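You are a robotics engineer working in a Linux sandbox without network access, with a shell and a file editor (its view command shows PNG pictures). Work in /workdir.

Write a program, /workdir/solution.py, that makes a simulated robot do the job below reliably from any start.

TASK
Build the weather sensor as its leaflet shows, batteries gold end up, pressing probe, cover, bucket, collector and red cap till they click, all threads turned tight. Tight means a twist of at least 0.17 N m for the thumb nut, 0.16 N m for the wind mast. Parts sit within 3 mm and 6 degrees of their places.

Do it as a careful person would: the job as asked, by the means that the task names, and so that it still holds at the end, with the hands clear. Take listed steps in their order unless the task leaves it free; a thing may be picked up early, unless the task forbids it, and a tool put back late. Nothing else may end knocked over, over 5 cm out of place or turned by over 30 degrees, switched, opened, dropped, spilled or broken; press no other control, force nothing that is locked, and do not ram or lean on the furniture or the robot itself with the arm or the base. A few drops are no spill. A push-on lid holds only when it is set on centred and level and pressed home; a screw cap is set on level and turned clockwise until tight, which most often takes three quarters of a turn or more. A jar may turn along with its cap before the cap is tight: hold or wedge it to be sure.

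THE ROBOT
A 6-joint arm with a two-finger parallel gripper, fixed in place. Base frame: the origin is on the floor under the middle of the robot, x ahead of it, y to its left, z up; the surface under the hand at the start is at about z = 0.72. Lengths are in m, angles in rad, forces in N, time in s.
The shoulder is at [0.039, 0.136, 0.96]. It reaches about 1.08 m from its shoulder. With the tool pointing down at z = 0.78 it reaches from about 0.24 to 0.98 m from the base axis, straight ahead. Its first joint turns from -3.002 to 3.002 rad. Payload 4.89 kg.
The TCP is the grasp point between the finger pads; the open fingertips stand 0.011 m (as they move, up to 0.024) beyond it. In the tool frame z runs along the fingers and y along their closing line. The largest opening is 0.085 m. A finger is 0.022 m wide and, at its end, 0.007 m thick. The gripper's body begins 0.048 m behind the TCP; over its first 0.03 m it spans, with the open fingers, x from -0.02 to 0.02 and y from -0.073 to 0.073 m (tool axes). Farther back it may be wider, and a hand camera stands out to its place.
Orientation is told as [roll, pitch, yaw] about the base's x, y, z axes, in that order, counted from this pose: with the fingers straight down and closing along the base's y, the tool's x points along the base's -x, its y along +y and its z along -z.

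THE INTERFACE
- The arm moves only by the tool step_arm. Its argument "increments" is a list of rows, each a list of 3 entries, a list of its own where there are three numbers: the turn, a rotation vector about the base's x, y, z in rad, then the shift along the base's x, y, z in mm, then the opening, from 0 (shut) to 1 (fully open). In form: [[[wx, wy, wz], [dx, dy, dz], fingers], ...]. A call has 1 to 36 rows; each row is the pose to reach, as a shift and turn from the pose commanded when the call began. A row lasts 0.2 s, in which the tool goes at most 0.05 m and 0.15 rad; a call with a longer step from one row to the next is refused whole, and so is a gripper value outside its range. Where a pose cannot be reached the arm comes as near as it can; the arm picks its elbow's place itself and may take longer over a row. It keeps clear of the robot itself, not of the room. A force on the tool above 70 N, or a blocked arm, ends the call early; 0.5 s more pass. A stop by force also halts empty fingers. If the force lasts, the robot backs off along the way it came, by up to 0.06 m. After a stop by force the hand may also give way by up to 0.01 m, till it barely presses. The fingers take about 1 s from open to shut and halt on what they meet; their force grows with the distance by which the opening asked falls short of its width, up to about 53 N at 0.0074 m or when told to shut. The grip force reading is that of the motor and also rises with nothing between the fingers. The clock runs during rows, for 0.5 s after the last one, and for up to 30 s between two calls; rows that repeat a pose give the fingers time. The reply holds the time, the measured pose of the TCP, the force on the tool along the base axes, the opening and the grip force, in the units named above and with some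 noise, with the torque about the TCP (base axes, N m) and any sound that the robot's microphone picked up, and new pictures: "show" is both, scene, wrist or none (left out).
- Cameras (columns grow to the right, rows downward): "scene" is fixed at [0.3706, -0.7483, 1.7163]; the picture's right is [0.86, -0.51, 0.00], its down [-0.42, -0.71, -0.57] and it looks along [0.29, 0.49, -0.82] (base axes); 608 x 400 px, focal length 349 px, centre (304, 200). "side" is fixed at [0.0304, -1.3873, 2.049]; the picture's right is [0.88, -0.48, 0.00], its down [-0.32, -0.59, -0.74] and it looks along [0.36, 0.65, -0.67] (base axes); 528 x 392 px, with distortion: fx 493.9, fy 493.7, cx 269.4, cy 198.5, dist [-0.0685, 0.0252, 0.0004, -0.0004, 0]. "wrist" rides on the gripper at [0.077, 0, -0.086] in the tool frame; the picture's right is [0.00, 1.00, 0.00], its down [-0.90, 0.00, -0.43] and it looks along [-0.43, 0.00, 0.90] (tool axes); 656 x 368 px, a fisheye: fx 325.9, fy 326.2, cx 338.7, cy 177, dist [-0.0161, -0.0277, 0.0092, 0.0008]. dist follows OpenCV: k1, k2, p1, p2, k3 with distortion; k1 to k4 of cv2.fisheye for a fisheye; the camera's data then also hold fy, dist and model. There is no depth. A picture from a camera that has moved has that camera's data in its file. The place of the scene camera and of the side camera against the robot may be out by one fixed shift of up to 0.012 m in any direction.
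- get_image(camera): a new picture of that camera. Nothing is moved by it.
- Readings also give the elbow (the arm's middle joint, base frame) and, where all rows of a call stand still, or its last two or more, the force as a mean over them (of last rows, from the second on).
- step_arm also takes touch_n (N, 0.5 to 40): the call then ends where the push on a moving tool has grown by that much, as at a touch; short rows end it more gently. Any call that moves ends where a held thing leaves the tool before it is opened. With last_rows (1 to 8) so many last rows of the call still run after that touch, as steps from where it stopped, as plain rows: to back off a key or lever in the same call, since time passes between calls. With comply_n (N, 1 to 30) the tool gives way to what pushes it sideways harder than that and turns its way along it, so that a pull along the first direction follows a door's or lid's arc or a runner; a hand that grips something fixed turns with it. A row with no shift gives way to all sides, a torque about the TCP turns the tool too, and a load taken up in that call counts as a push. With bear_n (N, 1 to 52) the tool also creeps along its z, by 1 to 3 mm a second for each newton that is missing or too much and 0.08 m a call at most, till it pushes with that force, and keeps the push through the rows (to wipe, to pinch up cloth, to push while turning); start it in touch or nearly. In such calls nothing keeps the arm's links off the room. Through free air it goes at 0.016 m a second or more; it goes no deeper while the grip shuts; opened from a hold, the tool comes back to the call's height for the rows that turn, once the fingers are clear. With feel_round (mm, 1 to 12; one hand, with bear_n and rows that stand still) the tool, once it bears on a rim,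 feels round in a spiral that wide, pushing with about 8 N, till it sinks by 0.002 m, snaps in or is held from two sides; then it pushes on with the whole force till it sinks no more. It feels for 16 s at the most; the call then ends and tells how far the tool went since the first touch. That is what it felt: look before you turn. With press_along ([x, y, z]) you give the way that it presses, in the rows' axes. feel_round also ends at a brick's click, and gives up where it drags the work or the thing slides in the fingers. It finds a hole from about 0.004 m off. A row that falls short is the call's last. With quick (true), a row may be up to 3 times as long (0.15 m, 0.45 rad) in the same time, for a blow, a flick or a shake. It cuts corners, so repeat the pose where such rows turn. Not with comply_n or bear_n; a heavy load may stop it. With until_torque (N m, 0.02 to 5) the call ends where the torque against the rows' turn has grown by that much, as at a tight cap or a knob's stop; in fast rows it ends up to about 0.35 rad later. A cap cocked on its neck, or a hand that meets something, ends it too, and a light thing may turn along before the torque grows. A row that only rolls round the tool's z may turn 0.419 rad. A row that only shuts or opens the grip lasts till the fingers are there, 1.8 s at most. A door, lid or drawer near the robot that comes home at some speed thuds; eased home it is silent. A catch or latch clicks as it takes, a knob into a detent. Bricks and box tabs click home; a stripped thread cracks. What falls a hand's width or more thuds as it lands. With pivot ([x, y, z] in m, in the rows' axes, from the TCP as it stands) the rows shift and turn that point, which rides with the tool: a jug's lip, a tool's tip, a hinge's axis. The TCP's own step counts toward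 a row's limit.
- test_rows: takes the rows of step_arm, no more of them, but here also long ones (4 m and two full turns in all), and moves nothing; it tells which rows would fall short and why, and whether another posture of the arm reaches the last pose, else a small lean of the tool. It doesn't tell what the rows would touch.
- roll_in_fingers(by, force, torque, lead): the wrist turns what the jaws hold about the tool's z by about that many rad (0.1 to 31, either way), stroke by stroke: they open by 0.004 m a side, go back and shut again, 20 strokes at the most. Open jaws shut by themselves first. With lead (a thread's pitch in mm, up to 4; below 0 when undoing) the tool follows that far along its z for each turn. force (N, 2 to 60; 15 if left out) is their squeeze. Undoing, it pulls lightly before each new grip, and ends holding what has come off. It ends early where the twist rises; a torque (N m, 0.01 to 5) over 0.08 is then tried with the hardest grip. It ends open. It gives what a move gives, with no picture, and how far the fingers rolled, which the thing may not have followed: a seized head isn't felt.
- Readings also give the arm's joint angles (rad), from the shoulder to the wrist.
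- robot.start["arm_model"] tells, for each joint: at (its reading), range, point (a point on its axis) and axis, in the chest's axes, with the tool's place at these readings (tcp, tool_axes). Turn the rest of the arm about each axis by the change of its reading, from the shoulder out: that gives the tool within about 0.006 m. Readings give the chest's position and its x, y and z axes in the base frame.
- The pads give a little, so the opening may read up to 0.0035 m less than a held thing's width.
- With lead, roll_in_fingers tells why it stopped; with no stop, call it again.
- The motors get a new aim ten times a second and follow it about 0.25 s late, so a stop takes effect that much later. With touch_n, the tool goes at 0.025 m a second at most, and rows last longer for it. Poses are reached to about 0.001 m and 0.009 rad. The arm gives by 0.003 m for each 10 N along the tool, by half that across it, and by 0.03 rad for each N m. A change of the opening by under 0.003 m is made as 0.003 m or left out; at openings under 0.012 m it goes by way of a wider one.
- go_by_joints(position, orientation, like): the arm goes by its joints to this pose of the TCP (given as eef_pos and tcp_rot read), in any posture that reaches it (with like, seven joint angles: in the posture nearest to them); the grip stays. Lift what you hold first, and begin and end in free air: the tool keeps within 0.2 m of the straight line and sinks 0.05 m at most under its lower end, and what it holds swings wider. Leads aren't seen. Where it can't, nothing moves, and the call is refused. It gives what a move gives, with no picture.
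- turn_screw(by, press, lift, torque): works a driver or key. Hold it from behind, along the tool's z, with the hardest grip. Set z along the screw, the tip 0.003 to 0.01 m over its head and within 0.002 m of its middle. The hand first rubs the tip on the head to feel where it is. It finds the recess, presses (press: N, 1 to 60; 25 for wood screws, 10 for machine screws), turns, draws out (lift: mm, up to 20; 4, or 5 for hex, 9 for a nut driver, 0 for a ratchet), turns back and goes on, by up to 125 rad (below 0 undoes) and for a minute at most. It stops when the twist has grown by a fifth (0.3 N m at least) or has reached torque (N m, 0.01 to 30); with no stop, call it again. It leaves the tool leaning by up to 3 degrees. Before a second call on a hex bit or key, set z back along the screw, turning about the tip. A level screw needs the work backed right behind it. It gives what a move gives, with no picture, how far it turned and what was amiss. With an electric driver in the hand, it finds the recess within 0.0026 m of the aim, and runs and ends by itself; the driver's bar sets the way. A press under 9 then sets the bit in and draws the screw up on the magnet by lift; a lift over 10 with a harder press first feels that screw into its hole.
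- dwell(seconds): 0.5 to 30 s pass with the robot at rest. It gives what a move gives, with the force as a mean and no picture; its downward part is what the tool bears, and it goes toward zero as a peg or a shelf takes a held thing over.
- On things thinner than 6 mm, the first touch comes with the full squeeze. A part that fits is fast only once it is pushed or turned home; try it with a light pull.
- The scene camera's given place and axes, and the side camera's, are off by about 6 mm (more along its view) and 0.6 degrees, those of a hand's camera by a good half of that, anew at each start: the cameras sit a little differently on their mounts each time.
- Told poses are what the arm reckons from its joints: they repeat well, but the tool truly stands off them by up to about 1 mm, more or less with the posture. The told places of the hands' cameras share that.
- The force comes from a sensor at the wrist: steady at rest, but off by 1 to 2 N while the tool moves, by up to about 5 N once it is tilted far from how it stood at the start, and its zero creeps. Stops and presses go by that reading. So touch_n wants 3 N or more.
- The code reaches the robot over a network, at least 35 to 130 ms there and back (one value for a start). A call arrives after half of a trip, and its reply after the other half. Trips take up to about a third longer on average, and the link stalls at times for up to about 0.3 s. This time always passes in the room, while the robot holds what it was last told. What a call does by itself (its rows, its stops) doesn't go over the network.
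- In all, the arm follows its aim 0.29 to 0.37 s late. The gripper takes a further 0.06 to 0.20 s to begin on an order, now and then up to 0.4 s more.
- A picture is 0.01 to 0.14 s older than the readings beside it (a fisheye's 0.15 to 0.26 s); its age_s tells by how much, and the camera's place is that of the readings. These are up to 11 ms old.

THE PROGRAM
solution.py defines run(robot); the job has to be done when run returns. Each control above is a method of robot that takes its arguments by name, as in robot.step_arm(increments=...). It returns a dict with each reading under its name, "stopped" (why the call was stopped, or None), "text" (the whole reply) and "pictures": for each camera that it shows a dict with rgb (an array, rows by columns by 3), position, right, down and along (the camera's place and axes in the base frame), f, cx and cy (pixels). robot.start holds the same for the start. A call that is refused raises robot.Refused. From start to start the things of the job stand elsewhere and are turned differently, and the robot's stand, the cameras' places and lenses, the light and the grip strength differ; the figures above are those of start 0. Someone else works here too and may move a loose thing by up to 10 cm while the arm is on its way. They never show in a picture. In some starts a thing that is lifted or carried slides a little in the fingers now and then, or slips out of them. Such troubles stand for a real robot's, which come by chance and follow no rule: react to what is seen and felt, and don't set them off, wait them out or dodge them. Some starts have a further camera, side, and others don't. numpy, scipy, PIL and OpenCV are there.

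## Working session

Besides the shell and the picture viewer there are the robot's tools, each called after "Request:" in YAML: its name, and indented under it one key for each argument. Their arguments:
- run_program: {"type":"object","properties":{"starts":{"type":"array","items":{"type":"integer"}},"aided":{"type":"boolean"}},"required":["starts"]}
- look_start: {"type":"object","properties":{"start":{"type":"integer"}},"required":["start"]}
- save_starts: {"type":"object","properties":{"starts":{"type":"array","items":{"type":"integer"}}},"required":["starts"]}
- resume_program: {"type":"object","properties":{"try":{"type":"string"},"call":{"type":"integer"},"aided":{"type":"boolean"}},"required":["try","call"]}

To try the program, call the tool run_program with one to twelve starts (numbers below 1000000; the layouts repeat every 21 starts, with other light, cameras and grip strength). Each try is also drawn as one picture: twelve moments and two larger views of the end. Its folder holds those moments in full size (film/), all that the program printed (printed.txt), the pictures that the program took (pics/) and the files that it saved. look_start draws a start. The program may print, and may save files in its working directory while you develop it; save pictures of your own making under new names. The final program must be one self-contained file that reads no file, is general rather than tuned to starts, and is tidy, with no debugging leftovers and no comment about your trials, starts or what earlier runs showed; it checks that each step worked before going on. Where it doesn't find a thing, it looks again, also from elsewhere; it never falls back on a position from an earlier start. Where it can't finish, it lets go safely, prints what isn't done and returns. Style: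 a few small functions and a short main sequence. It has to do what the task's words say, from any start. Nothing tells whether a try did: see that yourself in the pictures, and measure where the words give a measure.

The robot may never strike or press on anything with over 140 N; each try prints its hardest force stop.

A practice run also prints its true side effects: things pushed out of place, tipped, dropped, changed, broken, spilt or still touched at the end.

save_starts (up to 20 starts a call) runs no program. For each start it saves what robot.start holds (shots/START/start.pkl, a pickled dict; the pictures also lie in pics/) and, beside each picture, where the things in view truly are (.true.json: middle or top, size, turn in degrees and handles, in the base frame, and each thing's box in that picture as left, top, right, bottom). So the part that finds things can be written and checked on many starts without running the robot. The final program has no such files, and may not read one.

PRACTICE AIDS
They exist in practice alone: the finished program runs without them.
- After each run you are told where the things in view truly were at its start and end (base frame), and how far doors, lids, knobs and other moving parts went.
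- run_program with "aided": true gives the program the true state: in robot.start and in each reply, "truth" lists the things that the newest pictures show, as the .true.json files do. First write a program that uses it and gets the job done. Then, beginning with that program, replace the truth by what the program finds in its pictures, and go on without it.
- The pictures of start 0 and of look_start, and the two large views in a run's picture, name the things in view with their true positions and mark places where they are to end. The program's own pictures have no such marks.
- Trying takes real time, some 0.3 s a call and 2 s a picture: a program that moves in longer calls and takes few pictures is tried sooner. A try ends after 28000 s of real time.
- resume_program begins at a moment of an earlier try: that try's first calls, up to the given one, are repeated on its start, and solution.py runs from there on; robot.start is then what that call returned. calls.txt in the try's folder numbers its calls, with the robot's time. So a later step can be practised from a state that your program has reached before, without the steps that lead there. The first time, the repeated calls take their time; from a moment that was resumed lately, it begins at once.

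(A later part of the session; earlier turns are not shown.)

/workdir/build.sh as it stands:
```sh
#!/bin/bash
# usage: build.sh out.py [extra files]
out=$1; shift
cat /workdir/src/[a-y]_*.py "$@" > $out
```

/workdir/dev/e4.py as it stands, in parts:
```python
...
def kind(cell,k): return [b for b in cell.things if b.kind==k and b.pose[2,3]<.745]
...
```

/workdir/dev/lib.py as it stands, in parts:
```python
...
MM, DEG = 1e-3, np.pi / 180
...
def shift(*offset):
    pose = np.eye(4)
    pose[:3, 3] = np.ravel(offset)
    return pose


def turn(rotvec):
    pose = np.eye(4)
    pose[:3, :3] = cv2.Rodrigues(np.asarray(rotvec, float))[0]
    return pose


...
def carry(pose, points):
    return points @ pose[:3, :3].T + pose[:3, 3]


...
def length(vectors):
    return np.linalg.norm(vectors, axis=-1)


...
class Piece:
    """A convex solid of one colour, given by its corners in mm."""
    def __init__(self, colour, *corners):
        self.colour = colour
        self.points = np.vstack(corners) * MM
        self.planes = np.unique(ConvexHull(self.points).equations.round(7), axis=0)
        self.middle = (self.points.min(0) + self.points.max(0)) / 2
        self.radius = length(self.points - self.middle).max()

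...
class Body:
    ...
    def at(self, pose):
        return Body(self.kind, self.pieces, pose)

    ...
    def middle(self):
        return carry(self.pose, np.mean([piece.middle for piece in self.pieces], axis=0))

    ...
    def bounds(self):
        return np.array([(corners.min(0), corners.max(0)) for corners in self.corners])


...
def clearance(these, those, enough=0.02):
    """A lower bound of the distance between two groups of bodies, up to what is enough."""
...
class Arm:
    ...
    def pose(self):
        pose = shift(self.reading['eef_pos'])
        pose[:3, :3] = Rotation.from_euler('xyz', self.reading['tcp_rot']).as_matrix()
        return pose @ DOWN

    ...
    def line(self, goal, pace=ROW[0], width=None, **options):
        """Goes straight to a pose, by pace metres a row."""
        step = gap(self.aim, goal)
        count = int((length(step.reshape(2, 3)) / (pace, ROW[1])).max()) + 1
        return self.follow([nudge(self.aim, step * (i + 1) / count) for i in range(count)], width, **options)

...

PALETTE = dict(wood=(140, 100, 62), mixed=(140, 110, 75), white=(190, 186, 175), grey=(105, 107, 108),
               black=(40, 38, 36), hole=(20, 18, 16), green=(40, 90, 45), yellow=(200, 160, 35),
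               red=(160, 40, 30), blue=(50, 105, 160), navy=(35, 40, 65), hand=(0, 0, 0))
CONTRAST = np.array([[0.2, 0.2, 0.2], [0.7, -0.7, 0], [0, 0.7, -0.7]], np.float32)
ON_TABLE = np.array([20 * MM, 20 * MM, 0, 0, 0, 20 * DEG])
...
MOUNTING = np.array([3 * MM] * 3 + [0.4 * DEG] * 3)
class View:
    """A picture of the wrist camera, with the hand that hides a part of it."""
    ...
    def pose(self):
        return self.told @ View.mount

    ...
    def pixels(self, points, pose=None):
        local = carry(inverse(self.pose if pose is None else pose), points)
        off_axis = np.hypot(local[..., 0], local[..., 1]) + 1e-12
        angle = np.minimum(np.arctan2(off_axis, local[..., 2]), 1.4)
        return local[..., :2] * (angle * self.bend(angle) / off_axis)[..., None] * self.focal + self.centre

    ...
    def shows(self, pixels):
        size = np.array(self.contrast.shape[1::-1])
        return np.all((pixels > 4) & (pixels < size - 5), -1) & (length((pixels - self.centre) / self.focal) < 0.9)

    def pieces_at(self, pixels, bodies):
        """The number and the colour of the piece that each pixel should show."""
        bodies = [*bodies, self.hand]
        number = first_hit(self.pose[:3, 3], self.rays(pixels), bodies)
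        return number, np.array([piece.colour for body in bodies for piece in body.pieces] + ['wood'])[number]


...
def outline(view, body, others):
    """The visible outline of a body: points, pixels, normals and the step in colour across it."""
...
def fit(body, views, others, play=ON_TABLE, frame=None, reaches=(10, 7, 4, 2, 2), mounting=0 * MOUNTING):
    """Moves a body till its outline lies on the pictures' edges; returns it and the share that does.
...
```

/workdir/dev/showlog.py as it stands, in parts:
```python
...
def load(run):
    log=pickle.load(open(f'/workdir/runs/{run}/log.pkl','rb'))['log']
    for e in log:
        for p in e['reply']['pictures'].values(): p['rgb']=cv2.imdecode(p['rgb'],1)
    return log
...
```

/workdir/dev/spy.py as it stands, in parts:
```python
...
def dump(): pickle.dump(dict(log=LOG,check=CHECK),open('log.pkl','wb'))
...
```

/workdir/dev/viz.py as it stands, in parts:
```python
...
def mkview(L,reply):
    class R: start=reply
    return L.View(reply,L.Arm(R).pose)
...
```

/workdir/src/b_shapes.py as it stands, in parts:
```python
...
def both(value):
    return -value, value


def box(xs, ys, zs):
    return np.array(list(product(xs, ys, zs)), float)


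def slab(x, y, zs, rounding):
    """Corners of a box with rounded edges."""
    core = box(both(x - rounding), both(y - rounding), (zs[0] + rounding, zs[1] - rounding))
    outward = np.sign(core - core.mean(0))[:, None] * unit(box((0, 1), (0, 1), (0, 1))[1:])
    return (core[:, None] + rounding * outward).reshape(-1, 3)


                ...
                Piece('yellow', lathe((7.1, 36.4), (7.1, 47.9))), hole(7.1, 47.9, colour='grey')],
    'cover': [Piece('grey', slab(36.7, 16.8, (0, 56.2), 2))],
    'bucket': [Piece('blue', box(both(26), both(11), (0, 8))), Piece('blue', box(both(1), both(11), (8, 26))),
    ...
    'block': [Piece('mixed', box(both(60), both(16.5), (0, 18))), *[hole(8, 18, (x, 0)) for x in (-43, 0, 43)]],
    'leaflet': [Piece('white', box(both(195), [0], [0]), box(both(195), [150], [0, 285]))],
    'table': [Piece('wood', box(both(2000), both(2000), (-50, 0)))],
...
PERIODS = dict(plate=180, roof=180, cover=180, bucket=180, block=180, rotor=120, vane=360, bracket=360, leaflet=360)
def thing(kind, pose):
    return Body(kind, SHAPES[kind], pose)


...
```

View /workdir/v/a.png

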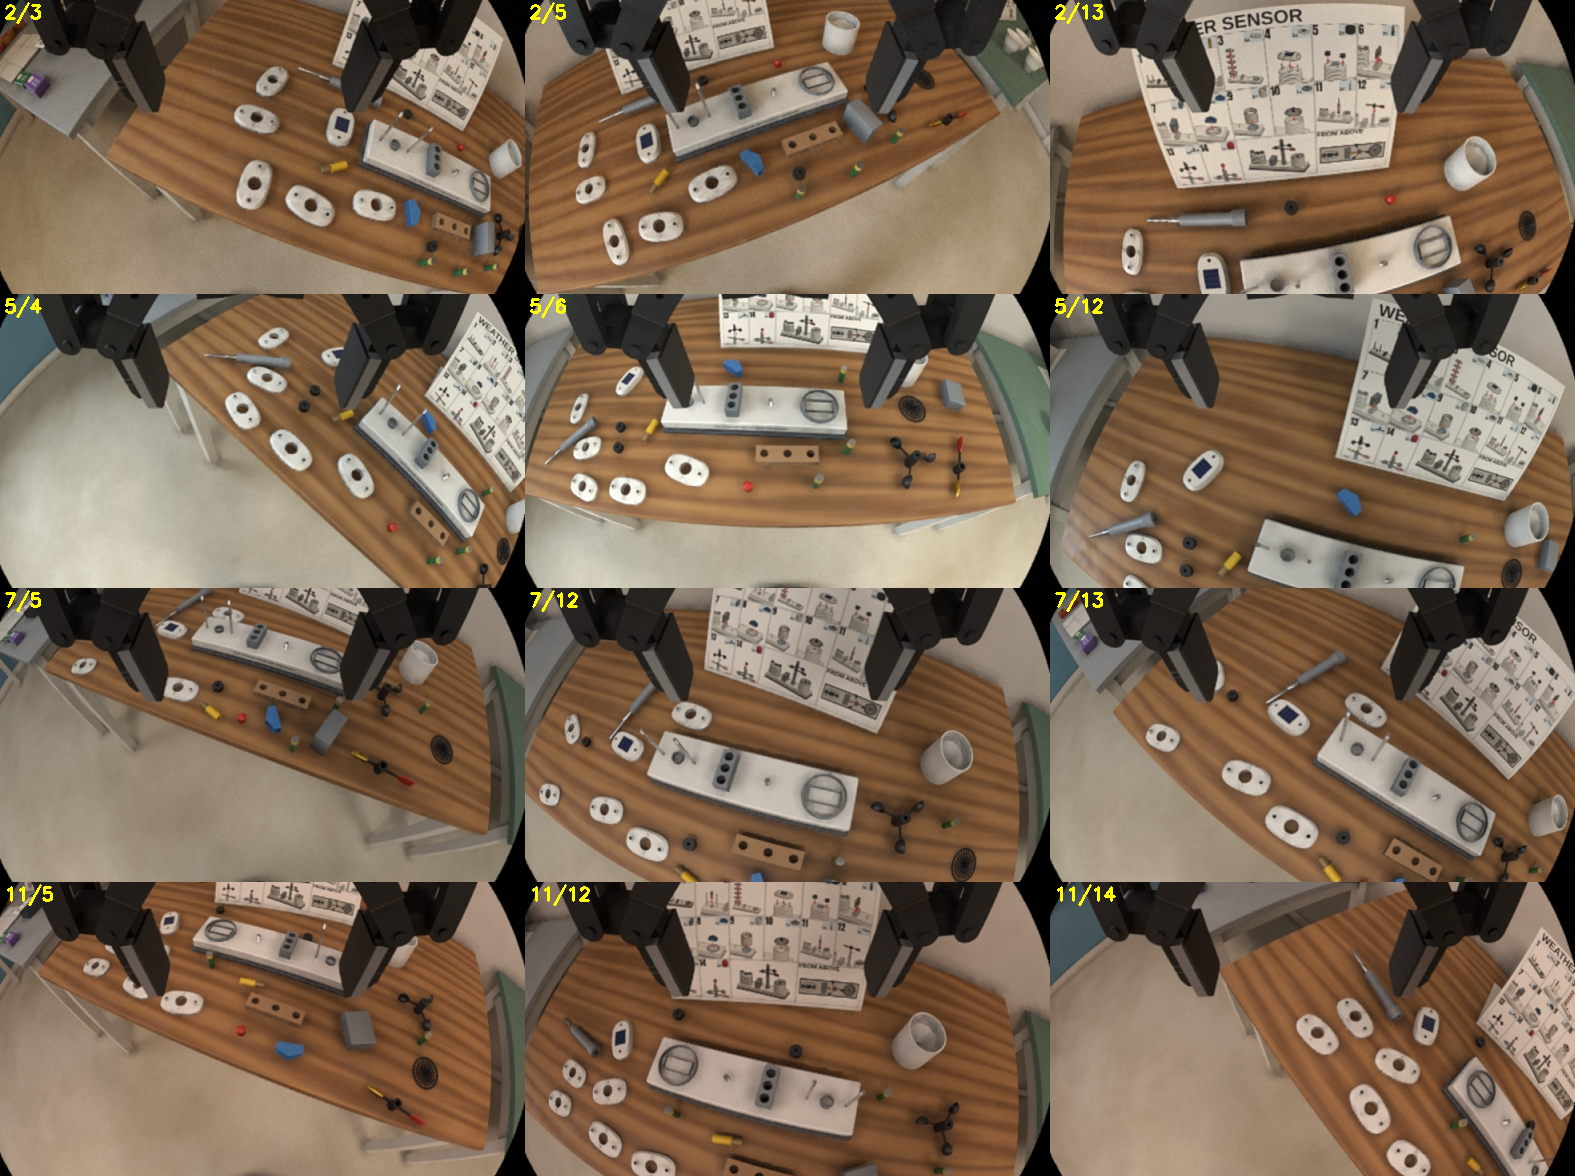

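```bash
cd /workdir && cat > dev/sv.py <<'E'
import sys,glob,json; sys.path[:0]=['/workdir/dev','/workdir']
from showlog import *
NAMES={'sensor bracket':'bracket','shield plate':'plate','solar roof':'roof','green battery':'battery','wind vane':'vane','cup rotor':'rotor','leaf guard':'guard','temperature probe':'probe','thumb nut':'nut'}
def truth(s):
    P={}
    for f in glob.glob(f'/workdir/shots/{s%21 if s%21<20 else 41}/pics/*.true.json'):
        for t in json.load(open(f))['things']: P[(t['name'],tuple(t['centre']))]=(NAMES.get(t['name'],t['name']),np.array(t['centre']),t['yaw'])
    return list(P.values())
def views(run,n=19):
    out=[]
    for e in load(run)[:n]:
        v=viz.mkview(L,e['reply'])
        if not out or length(v.tool[:3,3]-out[-1].tool[:3,3])>.05: out.append(v)
    return out
E
cat > /tmp/t.py <<'E'
import sys; sys.path.insert(0,'/workdir/dev')
from sv import *
def feat(rgb):
    l=np.log(np.float32(rgb)+8); return np.stack([l[...,0]-l[...,1],l[...,1]-l[...,2],l.mean(-1)],-1)
for s in range(12):
    V=views(f'014_start{s}'); T=truth(s)
    F=np.array([feat(cv2.blur(v.picture['rgb'],(3,3))) for v in V]); A=F[:,::4,::4].reshape(-1,3); A=A[A[:,2]>3.9]
    w=np.median(A[A[:,0]+A[:,1]>np.percentile(A[:,0]+A[:,1],85)],0)
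    for _ in range(3): w=np.median(A[length((A-w)[:,:2])<.15],0)
    out={}
    def samp(name,P):
        for v,f in zip(V,F):
            px=v.pixels(np.atleast_2d(P)); ok=v.shows(px)&(v.pieces_at(px,[])[0]<0)&(length(np.atleast_2d(P)-v.pose[:3,3])<.65)
            for x,y in np.rint(px[ok]).astype(int): out.setdefault(name,[]).append(f[y,x]-w)
    for k,c,yaw in T:
        R=shift(c)@turn(yaw*DEG*Z)
        if k=='plate': samp('white',carry(R,np.array([[.02,.015,.003],[-.02,-.015,.003]])))
        if k=='roof': samp('navy',c+[0,0,.007])
        if k=='battery': samp('green',c+[0,0,-.01]); samp('gold',c+[0,0,.015])
        if k=='nut': samp('black',c)
        if k=='guard': samp('mesh',c+[.02,0,-.012])
        if k=='probe': samp('yellow',carry(R,np.array([[-.01,0,0]])))
        if k=='bracket': samp('grey',carry(R,np.array([[-.035,.0105,-.006]]))); samp('floor',np.array([.25*c[0],.25*c[1]+.0,0])+[.25,0,0])
        if k=='vane': samp('red',carry(R,np.array([[.06,0,0]])))
    print(s,'wood',(w*100).astype(int),*[f"{k} {','.join(map(str,(np.median(v,0)*100).astype(int)))}" for k,v in sorted(out.items())],sep=' | ')
print({k:((feat(c)-feat(PALETTE['wood']))*100).astype(int).tolist() for k,c in PALETTE.items()})
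E
python /tmp/t.py
```

```text
0 | wood | [ 32  42 452] | black -26,-35,-87 | gold -24,-26,28 | green -40,10,-49 | grey -33,-40,29 | mesh -12,-22,-74 | navy -42,-75,-48 | red 50,-15,-26 | white -29,-35,75 | yellow -10,58,24
1 | wood | [ 35  42 464] | black -28,-35,-61 | gold -21,-25,23 | green -46,3,-31 | grey -33,-40,34 | mesh -7,-15,-62 | navy -38,-70,-45 | red 37,-8,-45 | white -30,-36,76 | yellow -13,46,37
2 | wood | [ 36  45 445] | black -30,-38,-66 | gold -21,0,8 | green -52,5,-41 | grey -34,-41,6 | mesh -12,-21,-60 | navy -41,-76,-47 | red 56,-6,-58 | white -31,-37,83 | yellow -11,77,23
3 | wood | [ 30  42 452] | black -25,-36,-73 | gold -16,1,10 | green -32,10,-44 | grey -34,-40,10 | mesh -11,-19,-56 | navy -40,-69,-51 | white -29,-34,76 | yellow -9,51,4
4 | wood | [ 38  45 443] | black -27,-35,-66 | gold -20,-6,14 | green -64,9,-53 | grey -33,-40,17 | mesh -17,-29,-70 | navy -40,-70,-48 | red 50,-10,-39 | white -29,-35,75 | yellow -10,73,30
5 | wood | [ 29  39 463] | black -31,-38,-81 | gold -23,-19,22 | green -71,6,-37 | grey -32,-39,15 | mesh -15,-22,-76 | navy -41,-73,-56 | red 54,-20,-39 | white -29,-35,77 | yellow -10,71,26
6 | wood | [ 35  43 448] | black -29,-35,-61 | gold -19,-10,10 | green -58,9,-62 | grey -33,-40,26 | mesh -14,-23,-82 | navy -37,-69,-48 | white -29,-34,79
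7 | wood | [ 33  40 446] | black -31,-38,-65 | gold -17,-5,11 | green -58,8,-58 | grey -33,-40,-5 | mesh -11,-17,-61 | navy -41,-75,-44 | red 78,-11,-58 | white -29,-35,82 | yellow -11,58,36
8 | wood | [ 34  43 463] | black -27,-36,-56 | gold -17,-9,9 | green -34,6,-62 | grey -32,-38,14 | mesh -16,-23,-78 | navy -37,-68,-41 | red 51,-11,-24 | white -29,-34,71 | yellow -12,63,38
9 | wood | [ 33  41 467] | black -28,-35,-101 | gold -22,-20,14 | green -55,9,-61 | grey -32,-40,27 | mesh -15,-25,-80 | navy -41,-73,-43 | red 53,-23,-29 | white -28,-35,78 | yellow -9,77,16
10 | wood | [ 34  44 446] | black -28,-38,-84 | gold -25,-28,21 | green -53,9,-39 | grey -33,-40,25 | mesh -10,-15,-57 | navy -42,-76,-44 | red 71,-17,-33 | white -30,-36,80 | yellow -10,73,24
11 | wood | [ 40  43 446] | black -26,-35,-94 | gold -23,-26,9 | green -40,11,-49 | grey -32,-40,-19 | mesh -7,-13,-55 | navy -42,-72,-49 | red 48,-16,-12 | white -29,-35,80 | yellow -10,63,22
{'wood': [0, 0, 0], 'mixed': [-8, -8, 8], 'white': [-29, -37, 61], 'grey': [-33, -44, 9], 'black': [-27, -38, -81], 'hole': [-24, -35, -138], 'green': [-102, 18, -50], 'yellow': [-10, 92, 9], 'red': [93, -20, -43], 'blue': [-98, -83, 0], 'navy': [-42, -85, -66], 'hand': [-31, -43, -256]}
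```

```bash
cd /workdir && python - <<'E'
p='src/d_camera.py'; s=open(p).read()
a=s.index('PALETTE ='); b=s.index('CONTRAST =')
s=s[:a]+"""PALETTE = dict(wood=(128, 90, 56), white=(200, 192, 177), grey=(100, 100, 97), black=(37, 35, 32),
               green=(42, 72, 36), yellow=(190, 150, 42), red=(130, 42, 30), blue=(48, 92, 135),
               navy=(41, 45, 64), hole=(20, 18, 16), mixed=(130, 102, 68))
"""+s[b:]
open(p,'w').write(s)
p='src/b_shapes.py'; s=open(p).read()
s=s.replace("""    'cover': [Piece('grey', slab(36.7, 16.8, (0, 56.2), 2))],""","""    'cover': [Piece('grey', slab(36.7, 16.8, (0, 56.2), 2)), Piece('hole', box(both(34), both(14), (-0.05, 0)))],""")
s=s.replace("""    'leaflet': [Piece('white', box(both(195), [0], [0]), box(both(195), [150], [0, 285]))],""","""    'leaflet': [Piece('white', box(both(195), (0, 1), [0]), box(both(195), (150, 151), [285])),
                Piece('white', box(both(195), (3, 150), (0, 5)))],""")
s=s.replace("""        self.planes = np.unique(ConvexHull(self.points).equations.round(7), axis=0)
""","""        hull = ConvexHull(self.points)
        self.planes, self.volume = np.unique(hull.equations.round(7), axis=0), hull.volume
""")
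open(p,'w').write(s)
p='src/a_geometry.py'; s=open(p).read()
s=s.replace("""        self.planes = np.unique(ConvexHull(self.points).equations.round(7), axis=0)
""","""        hull = ConvexHull(self.points)
        self.planes, self.volume = np.unique(hull.equations.round(7), axis=0), hull.volume
""")
open(p,'w').write(s)
E
cat > src/e_find.py <<'E'


# ---------------------------------------------------------------- finding things on the table

HUES = [colour for colour in PALETTE if colour not in ('hole', 'mixed')]
CELL = 3 * MM
GRID = np.stack(np.meshgrid(np.arange(-0.2, 1.35, CELL), np.arange(-1.1, 1.1, CELL)), -1)

# The ways that a part can lie besides upright, as turns in degrees about its x and y.
RESTS = dict(probe=[(0, 90)], mast=[(0, 91.8)], bucket=[(90, 0)], cover=[(90, 0), (0, 90), (180, 0)])


def tones(rgb):
    """Red against green, green against blue, and brightness, all as logarithms."""
    return np.log(np.float32(rgb) + 8) @ np.float32([[1, 0, 1 / 3], [-1, 1, 1 / 3], [0, -1, 1 / 3]])


def colour_shares(views):
    """How likely each pixel of each view shows each hue. The table's wood sets the white balance."""
    pictures = [tones(cv2.GaussianBlur(view.picture['rgb'], (3, 3), 0)) for view in views]
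    samples = np.array(pictures)[:, ::4, ::4].reshape(-1, 3)
    samples = samples[samples[:, 2] > np.median(samples[:, 2]) - 0.6]
    warmth = samples[:, :2].sum(1)
    wood = np.median(samples[warmth > np.percentile(warmth, 88)], 0)
    for _ in range(3):
        wood = np.median(samples[length((samples - wood)[:, :2]) < 0.15], 0)
    hues = tones([PALETTE[hue] for hue in HUES]) - tones(PALETTE['wood'])
    for picture in pictures:
        picture -= wood
        wooden = np.float32(length(picture[..., :2]) < 0.15)
        light, weight = (cv2.blur(layer, (91, 91)) for layer in (picture[..., 2] * wooden, wooden))
        picture[..., 2] -= light / (weight + 0.02)
        likely = (1 + (((picture[:, :, None] - hues) / np.float32([0.12, 0.15, 0.3])) ** 2).sum(-1) / 4) ** -4
        yield likely / likely.sum(-1, keepdims=True)


def clear_sight(view):
    """The pixels of a view that the hand leaves free."""
    height, width = view.contrast.shape[:2]
    pixels = np.stack(np.meshgrid(np.arange(width), np.arange(height)), -1)[2::4, 2::4]
    free = view.shows(pixels) & (view.pieces_at(pixels.reshape(-1, 2), [])[0] < 0).reshape(pixels.shape[:2])
    return cv2.resize(cv2.erode(np.float32(free), None), (width, height))


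def attitudes(kind, level):
    """A part in every way that it may lie on the table, around the base's axis."""
    for rest in [(0, 0), *RESTS.get(kind, [])]:
        body = thing(kind, turn(np.r_[rest, 0] * DEG))
        period = 360 if any(rest) else PERIODS.get(kind, 1)
        for yaw in range(0, period, 5 if np.ptp(body.points) > 0.15 else 15):
            yield body.at(turn(yaw * DEG * Z) @ shift(*-body.middle[:2], level - body.points[:, 2].min()) @ body.pose)


def templates(body):
    """The height at which a body is best told by its colours, and a filter for each hue there."""
    main = np.argmax([piece.volume * (piece.colour != 'mixed') for piece in body.pieces])
    low, high = body.bounds[main, :, 2]
    half = int(abs(body.points[:, :2]).max() / CELL) + 5
    drawing = np.zeros((2 * half + 1, 2 * half + 1), np.uint8)
    for piece, corners in zip(body.pieces, body.corners):
        if piece.colour != 'mixed' and corners[:, 2].min() < (high + low) / 2 + 3 * MM and corners[:, 2].max() > low:
            hull = cv2.convexHull(np.int32(16 * (corners[:, :2] / CELL + half)))
            cv2.fillConvexPoly(drawing, hull, 1 + HUES.index(piece.colour.replace('hole', 'black')), shift=4)
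    inside = np.uint8(drawing > 0)
    ring = cv2.dilate(inside, None, iterations=3) - cv2.dilate(inside, None)
    filters = {hue - 1: ((drawing == hue) - ring * np.sum(drawing == hue) / ring.sum()) / inside.sum()
               for hue in np.unique(drawing[drawing > 0])}
    return (low + high) / 2, filters


class Survey:
    """Views of the table from several sides, laid over each other."""

    def __init__(self, views, level):
        self.views, self.level, self.layers = views, level, {}
        self.shares = [np.dstack([shares, np.ones_like(shares[..., 0])]) * clear_sight(view)[..., None]
                       for view, shares in zip(views, colour_shares(views))]

    def layer(self, height):
        """For each hue, the share of the views that show it at each spot of a level plane."""
        step = round((height - self.level) / (6 * MM))
        if step not in self.layers:
            points = np.dstack([GRID, np.full(GRID.shape[:2], self.level + step * 6 * MM)])
            total = 0
            for view, shares in zip(self.views, self.shares):
                weight = np.float32(np.sum((points - view.pose[:3, 3]) ** 2, -1, keepdims=True) ** -2)
                total += weight * cv2.remap(shares, np.float32(view.pixels(points)), None, cv2.INTER_LINEAR)
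            self.layers[step] = np.moveaxis(total[..., :-1] / (total[..., -1:] + 1), -1, 0).copy()
        return self.layers[step]

    def table_edge(self):
        wood = cv2.morphologyEx(np.uint8(self.layer(self.level)[0] > 0.7), cv2.MORPH_OPEN, np.ones((9, 9)))
        _, labels, stats, _ = cv2.connectedComponentsWithStats(wood)
        return cv2.convexHull(np.float32(GRID[labels == 1 + np.argmax(stats[1:, cv2.CC_STAT_AREA])]))[:, 0]

    def best_views(self, body, others):
        """The views that show most of a body's outline."""
        near = sorted(self.views, key=lambda view: length(view.pose[:3, 3] - body.middle))[:12]
        near = [view for view in near if view.shows(view.pixels(body.points)).any()]
        return sorted(near, key=lambda view: -len(outline(view, body, others)[0]))[:5]

    def agreement(self, body, others):
        """How much better the colours in the views are explained with a body than without it."""
        gain, count = 0, 20
        for view, shares in zip(self.views, self.shares):
            spots = view.pixels(body.points)
            if view.shows(spots).all():
                pixels = np.int32(np.stack(np.meshgrid(*map(np.arange, spots.min(0), spots.max(0))), -1).reshape(-1, 2))
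                pixels = pixels[::1 + len(pixels) // 1500]
                (number, colours), (_, without) = (view.pieces_at(pixels, group) for group in ([body, *others], others))
                own = (number >= 0) & (number < len(body.pieces)) & (colours != 'mixed')
                seen = shares[pixels[own, 1], pixels[own, 0]]
                for sign, names in ((1, colours[own]), (-1, without[own])):
                    gain += sign * np.sum(seen[:, :-1] * (np.char.replace(names, 'hole', 'black')[:, None] == HUES))
                count += own.sum()
        return gain / count

    def find(self, kind, count, known, edge):
        """Up to count things of a kind, apart from the known ones."""
        bodies = list(attitudes(kind, self.level))
        scores = np.array([sum(cv2.filter2D(self.layer(height)[hue], -1, kernel) for hue, kernel in filters.items())
                           for height, filters in map(templates, bodies)])
        scores *= covered(edge)
        found = []
        for body in known:
            scores *= 1 - covered(body.points[:, :2])
        for _ in range(count + 2):
            peaks = scores.max((1, 2))
            leads = [bodies[i].at(shift(*GRID.reshape(-1, 2)[scores[i].argmax()], 0) @ bodies[i].pose)
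                     for i in np.argsort(-peaks)[:8] if peaks[i] > max(0.1, 0.75 * peaks.max())]
            if not leads:
                break
            found.append(max((self.verify(lead, known) for lead in leads), key=lambda match: match[0]) + (peaks.max(),))
            scores *= 1 - covered(found[-1][1].points[:, :2])
        return sorted(found, key=lambda match: -match[0])

    def verify(self, body, known):
        others = [other for other in known if clearance([body], [other], 0.15) < 0.15]
        body, share = fit(body, self.best_views(body, others), others, reaches=(7, 4, 2))
        agreement = self.agreement(body, others)
        return share + agreement, body, share, agreement


def covered(corners):
    """The spots of the grid within the convex hull of some corners."""
    return cv2.fillConvexPoly(np.zeros(GRID.shape[:2], np.float32),
                              cv2.convexHull(np.int32(np.rint((corners - GRID[0, 0]) / CELL))), 1)
E
cat > dev/d1.py <<'E'
import sys,time; sys.path.insert(0,'/workdir/dev')
from sv import *
KINDS=dict(leaflet=1,bracket=1,collector=1,plate=5,roof=1,mast=1,cover=1,block=1,rotor=1,guard=1,vane=1,bucket=1,probe=1,battery=3,nut=2,cap=1)
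for run in sys.argv[1:]:
    s=int(run.split('start')[1]); t0=time.time(); View.mount=np.eye(4)
    V=views(run); S=Survey(V,.72); edge=S.table_edge(); known=[]; T=truth(s); line=[]
    for k,n in KINDS.items():
        F=S.find(k,n,known,edge); known+=[f[1] for f in F[:n]]
        err=[min([length(c[:2]-(f[1].middle if k=='probe' else f[1].pose[:3,3])[:2])*1e3 for kk,c,y in T if kk==k],default=0) for f in F[:n]]
        w=F[min(n,len(F))-1] if F else (0,0,0,0,0)
        line.append(f"{k[:4]} {w[2]*100:.0f}+{w[3]*100:.0f}"+(f"/{F[n][0]*100:.0f}" if len(F)>n else '')+(f" ERR{max(err):.0f}" if max(err,default=0)>15 else '')+(' MISS' if len(F)<n else ''))
    print(s,len(V),f'{time.time()-t0:.0f}s',' | '.join(line),flush=True)
    pickle.dump(dict(things=[(b.kind,b.pose) for b in known],edge=edge),open(f'/workdir/v/world{s}.pkl','wb'))
    lay=S.layer(.732); im=np.einsum('kyx,kc->yxc',lay,np.float32([PALETTE[h] for h in HUES])).clip(0,255).astype(np.uint8).copy(); im=cv2.resize(im,None,fx=2,fy=2)
    px=lambda P:np.int32(((P[:,:2]-GRID[0,0])/CELL+.25)*2)
    cv2.polylines(im,[px(edge)],1,(255,255,0))
    for b in known:
        for c in b.corners: cv2.polylines(im,[cv2.convexHull(px(c))],1,(0,255,0))
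        cv2.putText(im,b.kind[:4],tuple(px(b.middle[None])[0]+6),0,.5,(255,255,0))
    x,y,w,h=cv2.boundingRect(px(edge)); cv2.imwrite(f'/workdir/v/o{s}.png',im[max(y-20,0):y+h+20,max(x-20,0):x+w+20,::-1])
E
./build.sh dev/lib.py; export OMP_NUM_THREADS=1 OPENBLAS_NUM_THREADS=1; (python dev/d1.py 014_start2 & python dev/d1.py 014_start5; wait); python -c "
import cv2,numpy as np
a=[cv2.imread(f'v/o{s}.png') for s in (2,5)]; H=max(x.shape[0] for x in a); cv2.imwrite('v/a.png',np.hstack([np.pad(x,((0,H-x.shape[0]),(0,0),(0,0))) for x in a]))"
```

```text
Traceback (most recent call last):
  File "/workdir/dev/d1.py", line 8, in <module>
    F=S.find(k,n,known,edge); known+=[f[1] for f in F[:n]]
  File "/workdir/dev/lib.py", line 663, in find
    found.append(max((self.verify(lead, known) for lead in leads), key=lambda match: match[0]) + (peaks.max(),))
                 ~~~^^^^^^^^^^^^^^^^^^^^^^^^^^^^^^^^^^^^^^^^^^^^^^^^^^^^^^^^^^^^^^^^^^^^^^^^^^
  File "/workdir/dev/lib.py", line 663, in <genexpr>
    found.append(max((self.verify(lead, known) for lead in leads), key=lambda match: match[0]) + (peaks.max(),))
                      ~~~~~~~~~~~^^^^^^^^^^^^^
  File "/workdir/dev/lib.py", line 670, in verify
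    agreement = self.agreement(body, others)
  File "/workdir/dev/lib.py", line 644, in agreement
    gain += sign * np.sum(seen[:, :-1] * (np.char.replace(names, 'hole', 'black')[:, None] == HUES))
                                          ~~~~~~~~~~~~~~~^^^^^^^^^^^^^^^^^^^^^^^^
ValueError: zero-size array to reduction operation maximum which has no identity
Traceback (most recent call last):
  File "/workdir/dev/d1.py", line 8, in <module>
    F=S.find(k,n,known,edge); known+=[f[1] for f in F[:n]]
  File "/workdir/dev/lib.py", line 663, in find
    found.append(max((self.verify(lead, known) for lead in leads), key=lambda match: match[0]) + (peaks.max(),))
                 ~~~^^^^^^^^^^^^^^^^^^^^^^^^^^^^^^^^^^^^^^^^^^^^^^^^^^^^^^^^^^^^^^^^^^^^^^^^^^
  File "/workdir/dev/lib.py", line 663, in <genexpr>
    found.append(max((self.verify(lead, known) for lead in leads), key=lambda match: match[0]) + (peaks.max(),))
                      ~~~~~~~~~~~^^^^^^^^^^^^^
  File "/workdir/dev/lib.py", line 670, in verify
    agreement = self.agreement(body, others)
  File "/workdir/dev/lib.py", line 644, in agreement
    gain += sign * np.sum(seen[:, :-1] * (np.char.replace(names, 'hole', 'black')[:, None] == HUES))
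                                          ~~~~~~~~~~~~~~~^^^^^^^^^^^^^^^^^^^^^^^^
ValueError: zero-size array to reduction operation maximum which has no identity
[ WARN:0@0.007] global loadsave.cpp:275 findDecoder imread_('v/o2.png'): can't open/read file: check file path/integrity
[ WARN:0@0.007] global loadsave.cpp:275 findDecoder imread_('v/o5.png'): can't open/read file: check file path/integrity
Traceback (most recent call last):
  File "<string>", line 3, in <module>
    a=[cv2.imread(f'v/o{s}.png') for s in (2,5)]; H=max(x.shape[0] for x in a); cv2.imwrite('v/a.png',np.hstack([np.pad(x,((0,H-x.shape[0]),(0,0),(0,0))) for x in a]))
                                                    ~~~^^^^^^^^^^^^^^^^^^^^^^^
  File "<string>", line 3, in <genexpr>
    a=[cv2.imread(f'v/o{s}.png') for s in (2,5)]; H=max(x.shape[0] for x in a); cv2.imwrite('v/a.png',np.hstack([np.pad(x,((0,H-x.shape[0]),(0,0),(0,0))) for x in a]))
                                                        ^^^^^^^
AttributeError: 'NoneType' object has no attribute 'shape'
```

View /workdir/v/a.png

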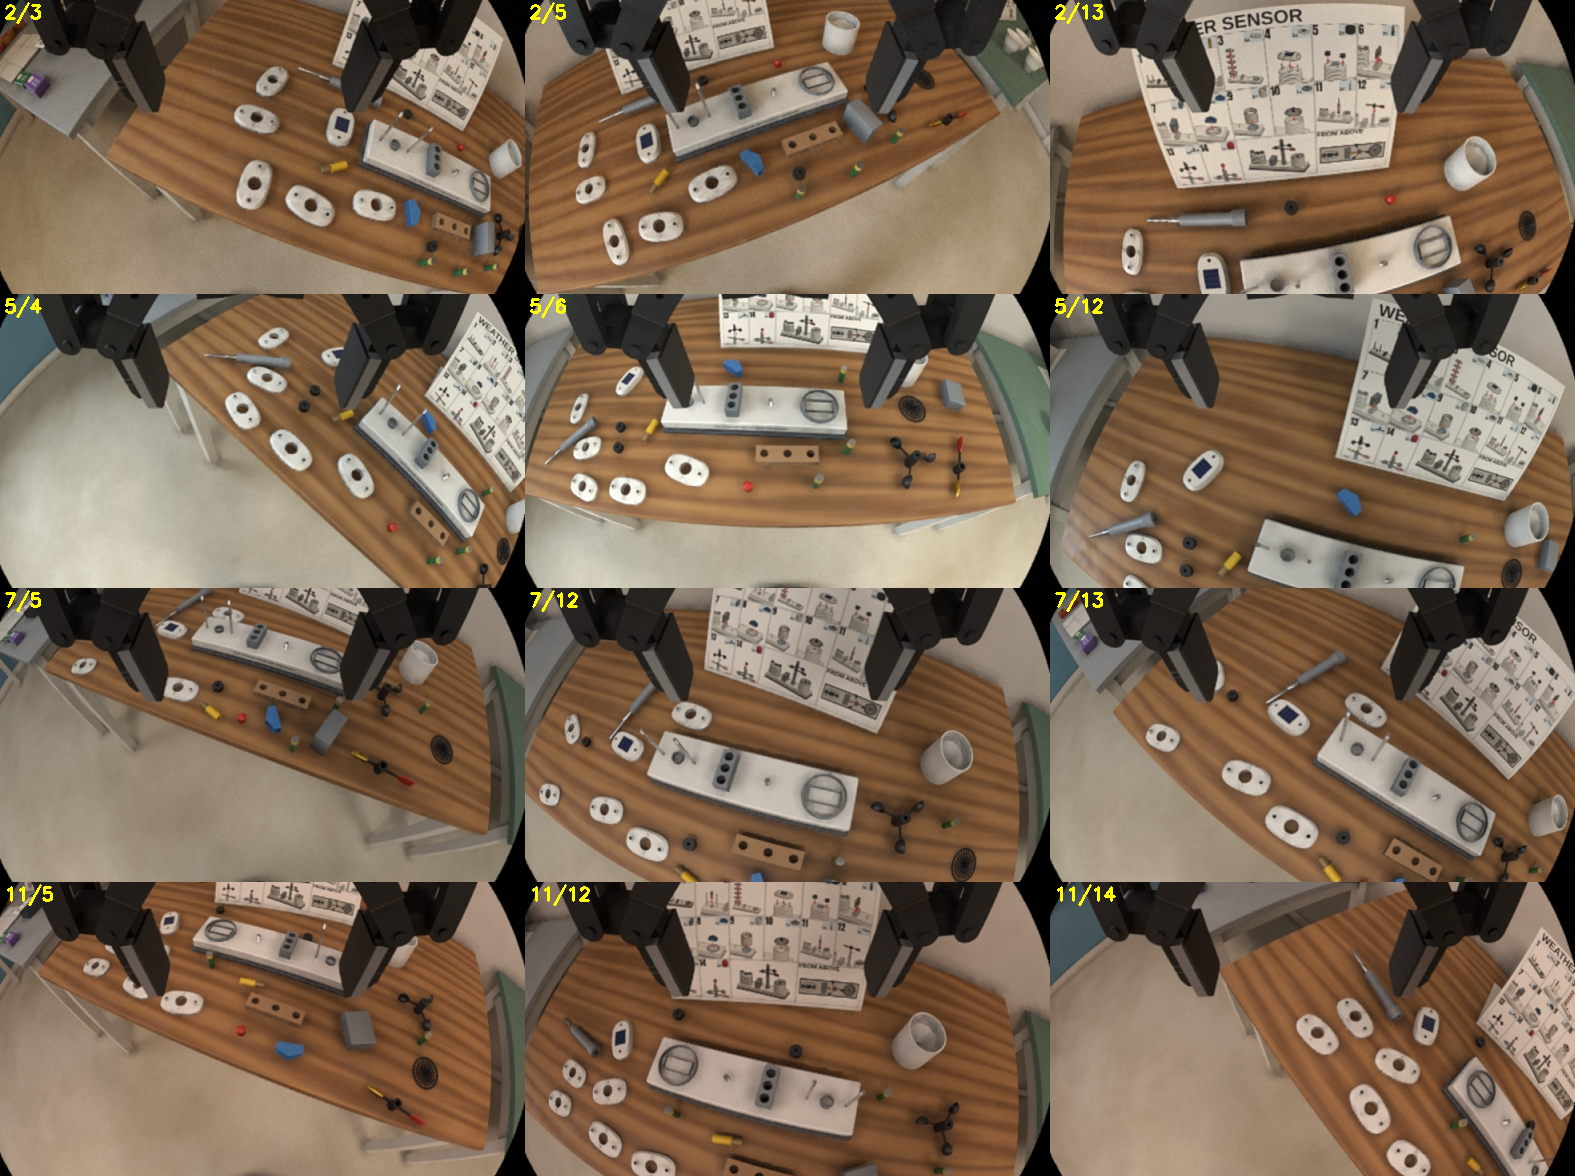

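```bash
cd /workdir && python - <<'E'
p='src/e_find.py'; s=open(p).read()
a=s.index("        for view, shares in zip(self.views, self.shares):\n            spots"); b=s.index("        return gain / count")
s=s[:a]+"""        for view, shares in zip(self.views, self.shares):
            spots = view.pixels(body.points)
            if view.shows(spots).any():
                stride = 1 + int(np.ptp(spots, axis=0).max() / 40)
                (left, top), (right, bottom) = np.int32([spots.min(0), spots.max(0) + 1])
                pixels = np.mgrid[left:right:stride, top:bottom:stride].reshape(2, -1).T
                pixels = pixels[view.shows(pixels)]
                (number, colours), (_, without) = (view.pieces_at(pixels, group) for group in ([body, *others], others))
                own = (number >= 0) & (number < len(body.pieces)) & (colours != 'mixed')
                seen = shares[pixels[own, 1], pixels[own, 0], :-1] * stride ** 2
                for sign, names in ((1, colours[own, None]), (-1, without[own, None])):
                    gain += sign * np.sum(seen * (np.where(names == 'hole', 'black', names) == HUES))
                count += seen.sum()
"""+s[b:]
open(p,'w').write(s)
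E
cat > dev/two.sh <<'E'
#!/bin/bash
# two.sh script args... : runs script on the args, two at a time
export OMP_NUM_THREADS=1 OPENBLAS_NUM_THREADS=1; s=$1; shift
printf '%s\n' "$@" | xargs -P2 -n1 python $s 2>&1 | tail -${TAIL:-40} | cut -c1-${CUT:-420}
E
cat > dev/hs.py <<'E'
import cv2,numpy as np,sys
a=[cv2.imread(f'/workdir/v/o{s}.png') for s in sys.argv[1:]]; H=max(x.shape[0] for x in a); im=np.hstack([np.pad(x,((0,H-x.shape[0]),(0,0),(0,0))) for x in a]); f=min(1,1500/im.shape[1],900/im.shape[0])
cv2.imwrite('/workdir/v/a.png',cv2.resize(im,None,fx=f,fy=f,interpolation=cv2.INTER_AREA))
E
chmod +x dev/two.sh; ./build.sh dev/lib.py; dev/two.sh dev/d1.py 014_start2 014_start5 && python dev/hs.py 2 5
```

```text
5 18 50s leaf 60+79/103 | brac 71+82/18 | coll 73+71/-14 | plat 57+66/122 ERR179 | roof 39+58/61 ERR212 | mast 50+69/89 | cove 51+73/74 | bloc 25+55/40 | roto 65+49/-20 | guar 65+18/-47 | vane 47+40/81 | buck 46+65/79 | prob 65+74/138 | batt 53+7/60 | nut 59+46/6 | cap 44+69/-50
2 18 54s leaf 28+81/108 | brac 41+76/28 | coll 8+-14/-13 | plat 38+56/79 ERR179 | roof 11+58/38 ERR532 | mast 67+50/88 | cove 20+22/25 | bloc 18+18/31 | roto 15+-39/-25 ERR58 | guar 57+12/-58 | vane 34+33/8 | buck 29+66/75 | prob 41+64/105 | batt 20+-9/4 | nut 39+33/70 | cap 41+51/88
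```

View /workdir/v/a.png

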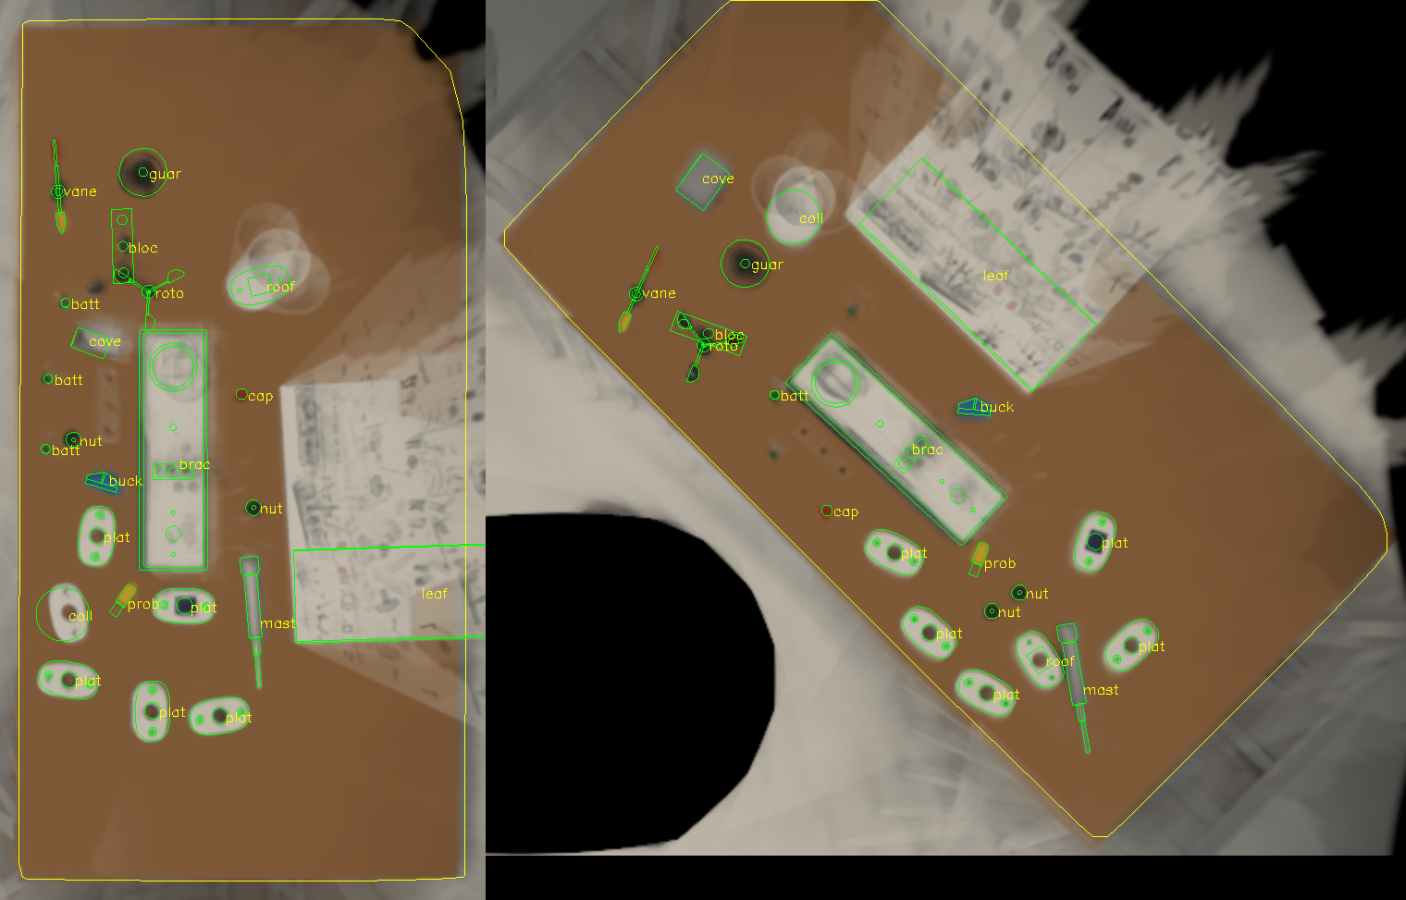

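```bash
cd /workdir && python - <<'E'
p='src/e_find.py'; s=open(p).read()
s=s.replace("""        yield likely / likely.sum(-1, keepdims=True)
""","""        yield likely / likely.sum(-1, keepdims=True) @ shading
""").replace("""    for picture in pictures:
        picture -= wood""","""    shading = np.float32([[SHADED.get((hue, seen), hue == seen) for hue in HUES] for seen in HUES])
    for picture in pictures:
        picture -= wood""").replace("""CELL = 3 * MM
""","""SHADED = {('white', 'grey'): 0.7, ('grey', 'black'): 0.4, ('green', 'black'): 0.2}
CELL = 3 * MM
""")
a=s.index("    filters = {hue - 1"); b=s.index("    return (low + high) / 2, filters")
s=s[:a]+"""    areas = {hue: drawing == 1 + hue for hue in range(len(HUES)) if np.sum(drawing == 1 + hue) > 0.15 * inside.sum()}
    filters = {hue: (area / area.sum() - ring / ring.sum()) / len(areas) for hue, area in areas.items()}
"""+s[b:]
s=s.replace("scores *= 1 - covered(found[-1][1].points[:, :2])","scores *= 1 - cv2.dilate(covered(found[-1][1].points[:, :2]), None, iterations=3)")
s=s.replace("""        for body in known:
            scores *= 1 - covered(body.points[:, :2])
""","""        scores *= 1 - np.max([0 * covered(edge)] + [covered(corners[:, :2]) for body in known for corners in body.corners], 0)
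""")
open(p,'w').write(s)
p='src/b_shapes.py'; s=open(p).read()
s=s.replace("""[Piece('white', box(both(195), (0, 1), [0]), box(both(195), (150, 151), [285])),
                Piece('white', box(both(195), (3, 150), (0, 5)))],""","""[Piece('white', box(both(210), (0, 1), [0]), box(both(210), (150, 151), [285])),
                Piece('white', box(both(210), (3, 150), (0, 5)))],""")
open(p,'w').write(s)
p='dev/d1.py'; s=open(p).read()
s=s.replace("leaflet=1,bracket=1,collector=1,plate=5,roof=1,mast=1,cover=1,block=1,rotor=1,guard=1,vane=1,bucket=1,probe=1,battery=3,nut=2,cap=1","bracket=1,leaflet=1,collector=1,roof=1,plate=5,mast=1,cover=1,rotor=1,guard=1,vane=1,bucket=1,probe=1,nut=2,battery=3,cap=1,block=1")
s=s.replace("edge=S.table_edge(); known=[]","edge=S.table_edge(); b=S.find('bracket',1,[],edge)[0][1]; b,q=fit(b,V,[],ON_TABLE,mounting=MOUNTING); S=Survey(V,.72); known=[]").replace("edge=edge)","edge=edge,mount=View.mount)")
open(p,'w').write(s)
E
./build.sh dev/lib.py; cat dev/dims.py dev/t2.py | head -70;  dev/two.sh dev/d1.py 014_start2 014_start5 && python dev/hs.py 2 5
```

```text
"""fit shape parameters with the library's own outline code"""
import sys; sys.path[:0]=['/workdir','/workdir/dev']
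import lib as L, cam as K, viz, showlog
from lib import *
def dims(cases,make,p,fixed=(),reaches=(5,3,2,2,2),name=''):
    """cases: list of (views,mount,pose,others,play); p: dict of mm"""
    p=dict(p); keys=[k for k in p if k not in fixed]; poses=[c[2] for c in cases]
    for reach in reaches:
        rows=[];rs=[]; base=make(p); var=[make({**p,k:p[k]+.05}) for k in keys]
        A=np.vstack([x.points for x in base]); D=[(np.vstack([x.points for x in v])-A)/.05 for v in var]
        for ci,(views,mount,_,others,play) in enumerate(cases):
            View.mount=mount; body=Body('x',base,poses[ci])
            for v in views:
                P,uv,n,st=outline(v,body,others)
                if not len(P): continue
                d=edge_offsets(v,uv,n,st,reach); ok=np.isfinite(d); P,uv,n,d=P[ok],uv[ok],n[ok],d[ok]
                loc=carry(inverse(body.pose),P); dist=np.linalg.norm(loc[:,None]-A[None],axis=2); i=dist.argmin(1)
                far=unit(loc-A[i]); cosv=np.einsum('nk,nmk->nm',far,unit(A[None]-loc[:,None])); j=np.argmax(cosv-dist*1e-3,1); r_=np.arange(len(i))
                f=(dist[r_,i]/(dist[r_,i]+dist[r_,j]+1e-12))[:,None]
                g=lambda dP: np.sum((v.pixels(P+dP*1e-2)-uv)*n,1)*1e2
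                J=np.zeros((len(P),len(keys)+6*len(cases)))
                for k,Dk in enumerate(D): J[:,k]=g((Dk[i]*(1-f)+Dk[j]*f)@body.pose[:3,:3].T)
                for k in range(3):
                    J[:,len(keys)+6*ci+k]=g(np.eye(3)[k]*play[k]*np.ones_like(P)*.1)*10; J[:,len(keys)+6*ci+3+k]=g(np.cross(np.eye(3)[k]*play[3+k]*.1,P-body.pose[:3,3]))*10
                rows.append(J); rs.append(d)
        J=np.vstack(rows); r=np.concatenate(rs); x=np.zeros(J.shape[1]); W=np.diag([.1]*len(keys)+[1]*6*len(cases))
        for _ in range(8):
            w=1/(1+((J@x-r)/(.25*reach))**2)**2; x=np.linalg.solve((J.T*w)@J+W,(J.T*w)@r)
        for k,dx in zip(keys,x): p[k]+=dx
        poses=[nudge(q,x[len(keys)+6*i:][:6]*cases[i][4]) for i,q in enumerate(poses)]
    print(name,'n',len(r),'mad',np.median(abs(J@x-r)).round(2),'in',np.mean(abs(J@x-r)<1).round(2),{k:round(float(v),2) for k,v in p.items()})
    return p,poses
def case(e,kind,play=None,which=None):
    v=viz.mkview(L,e['reply']); View.mount=e['mount']; T=[thing(*t) for t in e['things']]
    if e['held'] and e['held'][0]==kind: return [v],e['mount'],v.tool@e['held'][1],T,np.array([2*MM,2*MM,.1*MM,0,0,2*DEG]) if play is None else play
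    b=min([t for t in T if t.kind==kind],key=lambda t:length(t.middle-v.tool[:3,3]))
    return [v],e['mount'],b.pose,[t for t in T if t is not b],ON_TABLE*.2 if play is None else play
def draw(cases,poses,pieces,**k):
    out=[]
    for c,q in zip(cases,poses):
        View.mount=c[1]; out.append(viz.overlay(L,c[0][0],[Body('x',pieces,q)],c[3],**{**dict(w=130,h=130,s=2.4),**k}))
    return out
from dims import *
A=showlog.load('010_start0'); B=showlog.load('011_start0'); P=showlog.load('008_start0')
cs=[case(A[15],'nut'),case(A[16],'nut'),case(B[3],'nut'),case(B[4],'nut'),case(B[5],'nut')]
mk=lambda p:[Piece('black',lathe((p['r0'],0),(p['r'],p['z']),(p['r'],p['h']))),hole(p['hr'],p['h'])]
p,q=dims(cs,mk,dict(r0=9,r=12.1,z=2.5,h=15.6,hr=3),name='nut'); ims=draw(cs,q,mk(p))
cs=[case(B[i],'battery') for i in (6,7,9,10,8)]
mk=lambda p:[Piece('green',lathe((p['r0'],0),(p['r'],p['z']),(p['r'],p['g']))),Piece('yellow',lathe((p['r'],p['g']),(p['r'],p['h']))),hole(p['r'],p['h'],colour='grey')]
p,q=dims(cs,mk,dict(r0=6,r=7,z=1.5,g=36,h=48),name='batt'); ims+=draw(cs,q,mk(p))
cs=[case(P[i],'probe') for i in (0,1,2,3)]
cs=[c if i!=3 else (*c[:4],np.array([2*MM,2*MM,.1*MM,0,0,0])) for i,c in enumerate(cs)]
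mk=lambda p:[Piece('yellow',lathe((p['r0'],0),(p['r'],p['z']),(p['r'],p['g']))),Piece('mixed',lathe((6.8,p['g']),(6.8,54)))]
p,q=dims(cs,mk,dict(r0=6.5,r=7.8,z=1.5,g=34),name='probe'); ims+=draw(cs,q,mk(p))
K.sheet(ims,5,'/workdir/v/a.png')
5 18 58s brac 85+75/58 | leaf 85+82/124 | coll 8+-7/-5 | roof 81+76/113 | plat 70+71/73 | mast 79+48/75 | cove 0+-0/-11 | roto 82+35/-14 | guar 84+13/-43 | vane 72+36/-44 | buck 76+59/16 | prob 82+80/15 | nut 77+33/-24 | batt 70+4 | cap 73+78/-52 | bloc 28+-21/-22
2 18 61s brac 70+76/60 | leaf 72+85/113 | coll 5+-5/-6 | roof 71+77/115 | plat 60+70/77 | mast 68+39/24 | cove 39+32/71 | roto 71+25/-31 | guar 81+9/-53 | vane 69+32/3 | buck 75+68/14 | prob 65+85/15 | nut 66+30/-17 | batt 52+8 | cap 72+72/-55 | bloc 14+-31/-19
```

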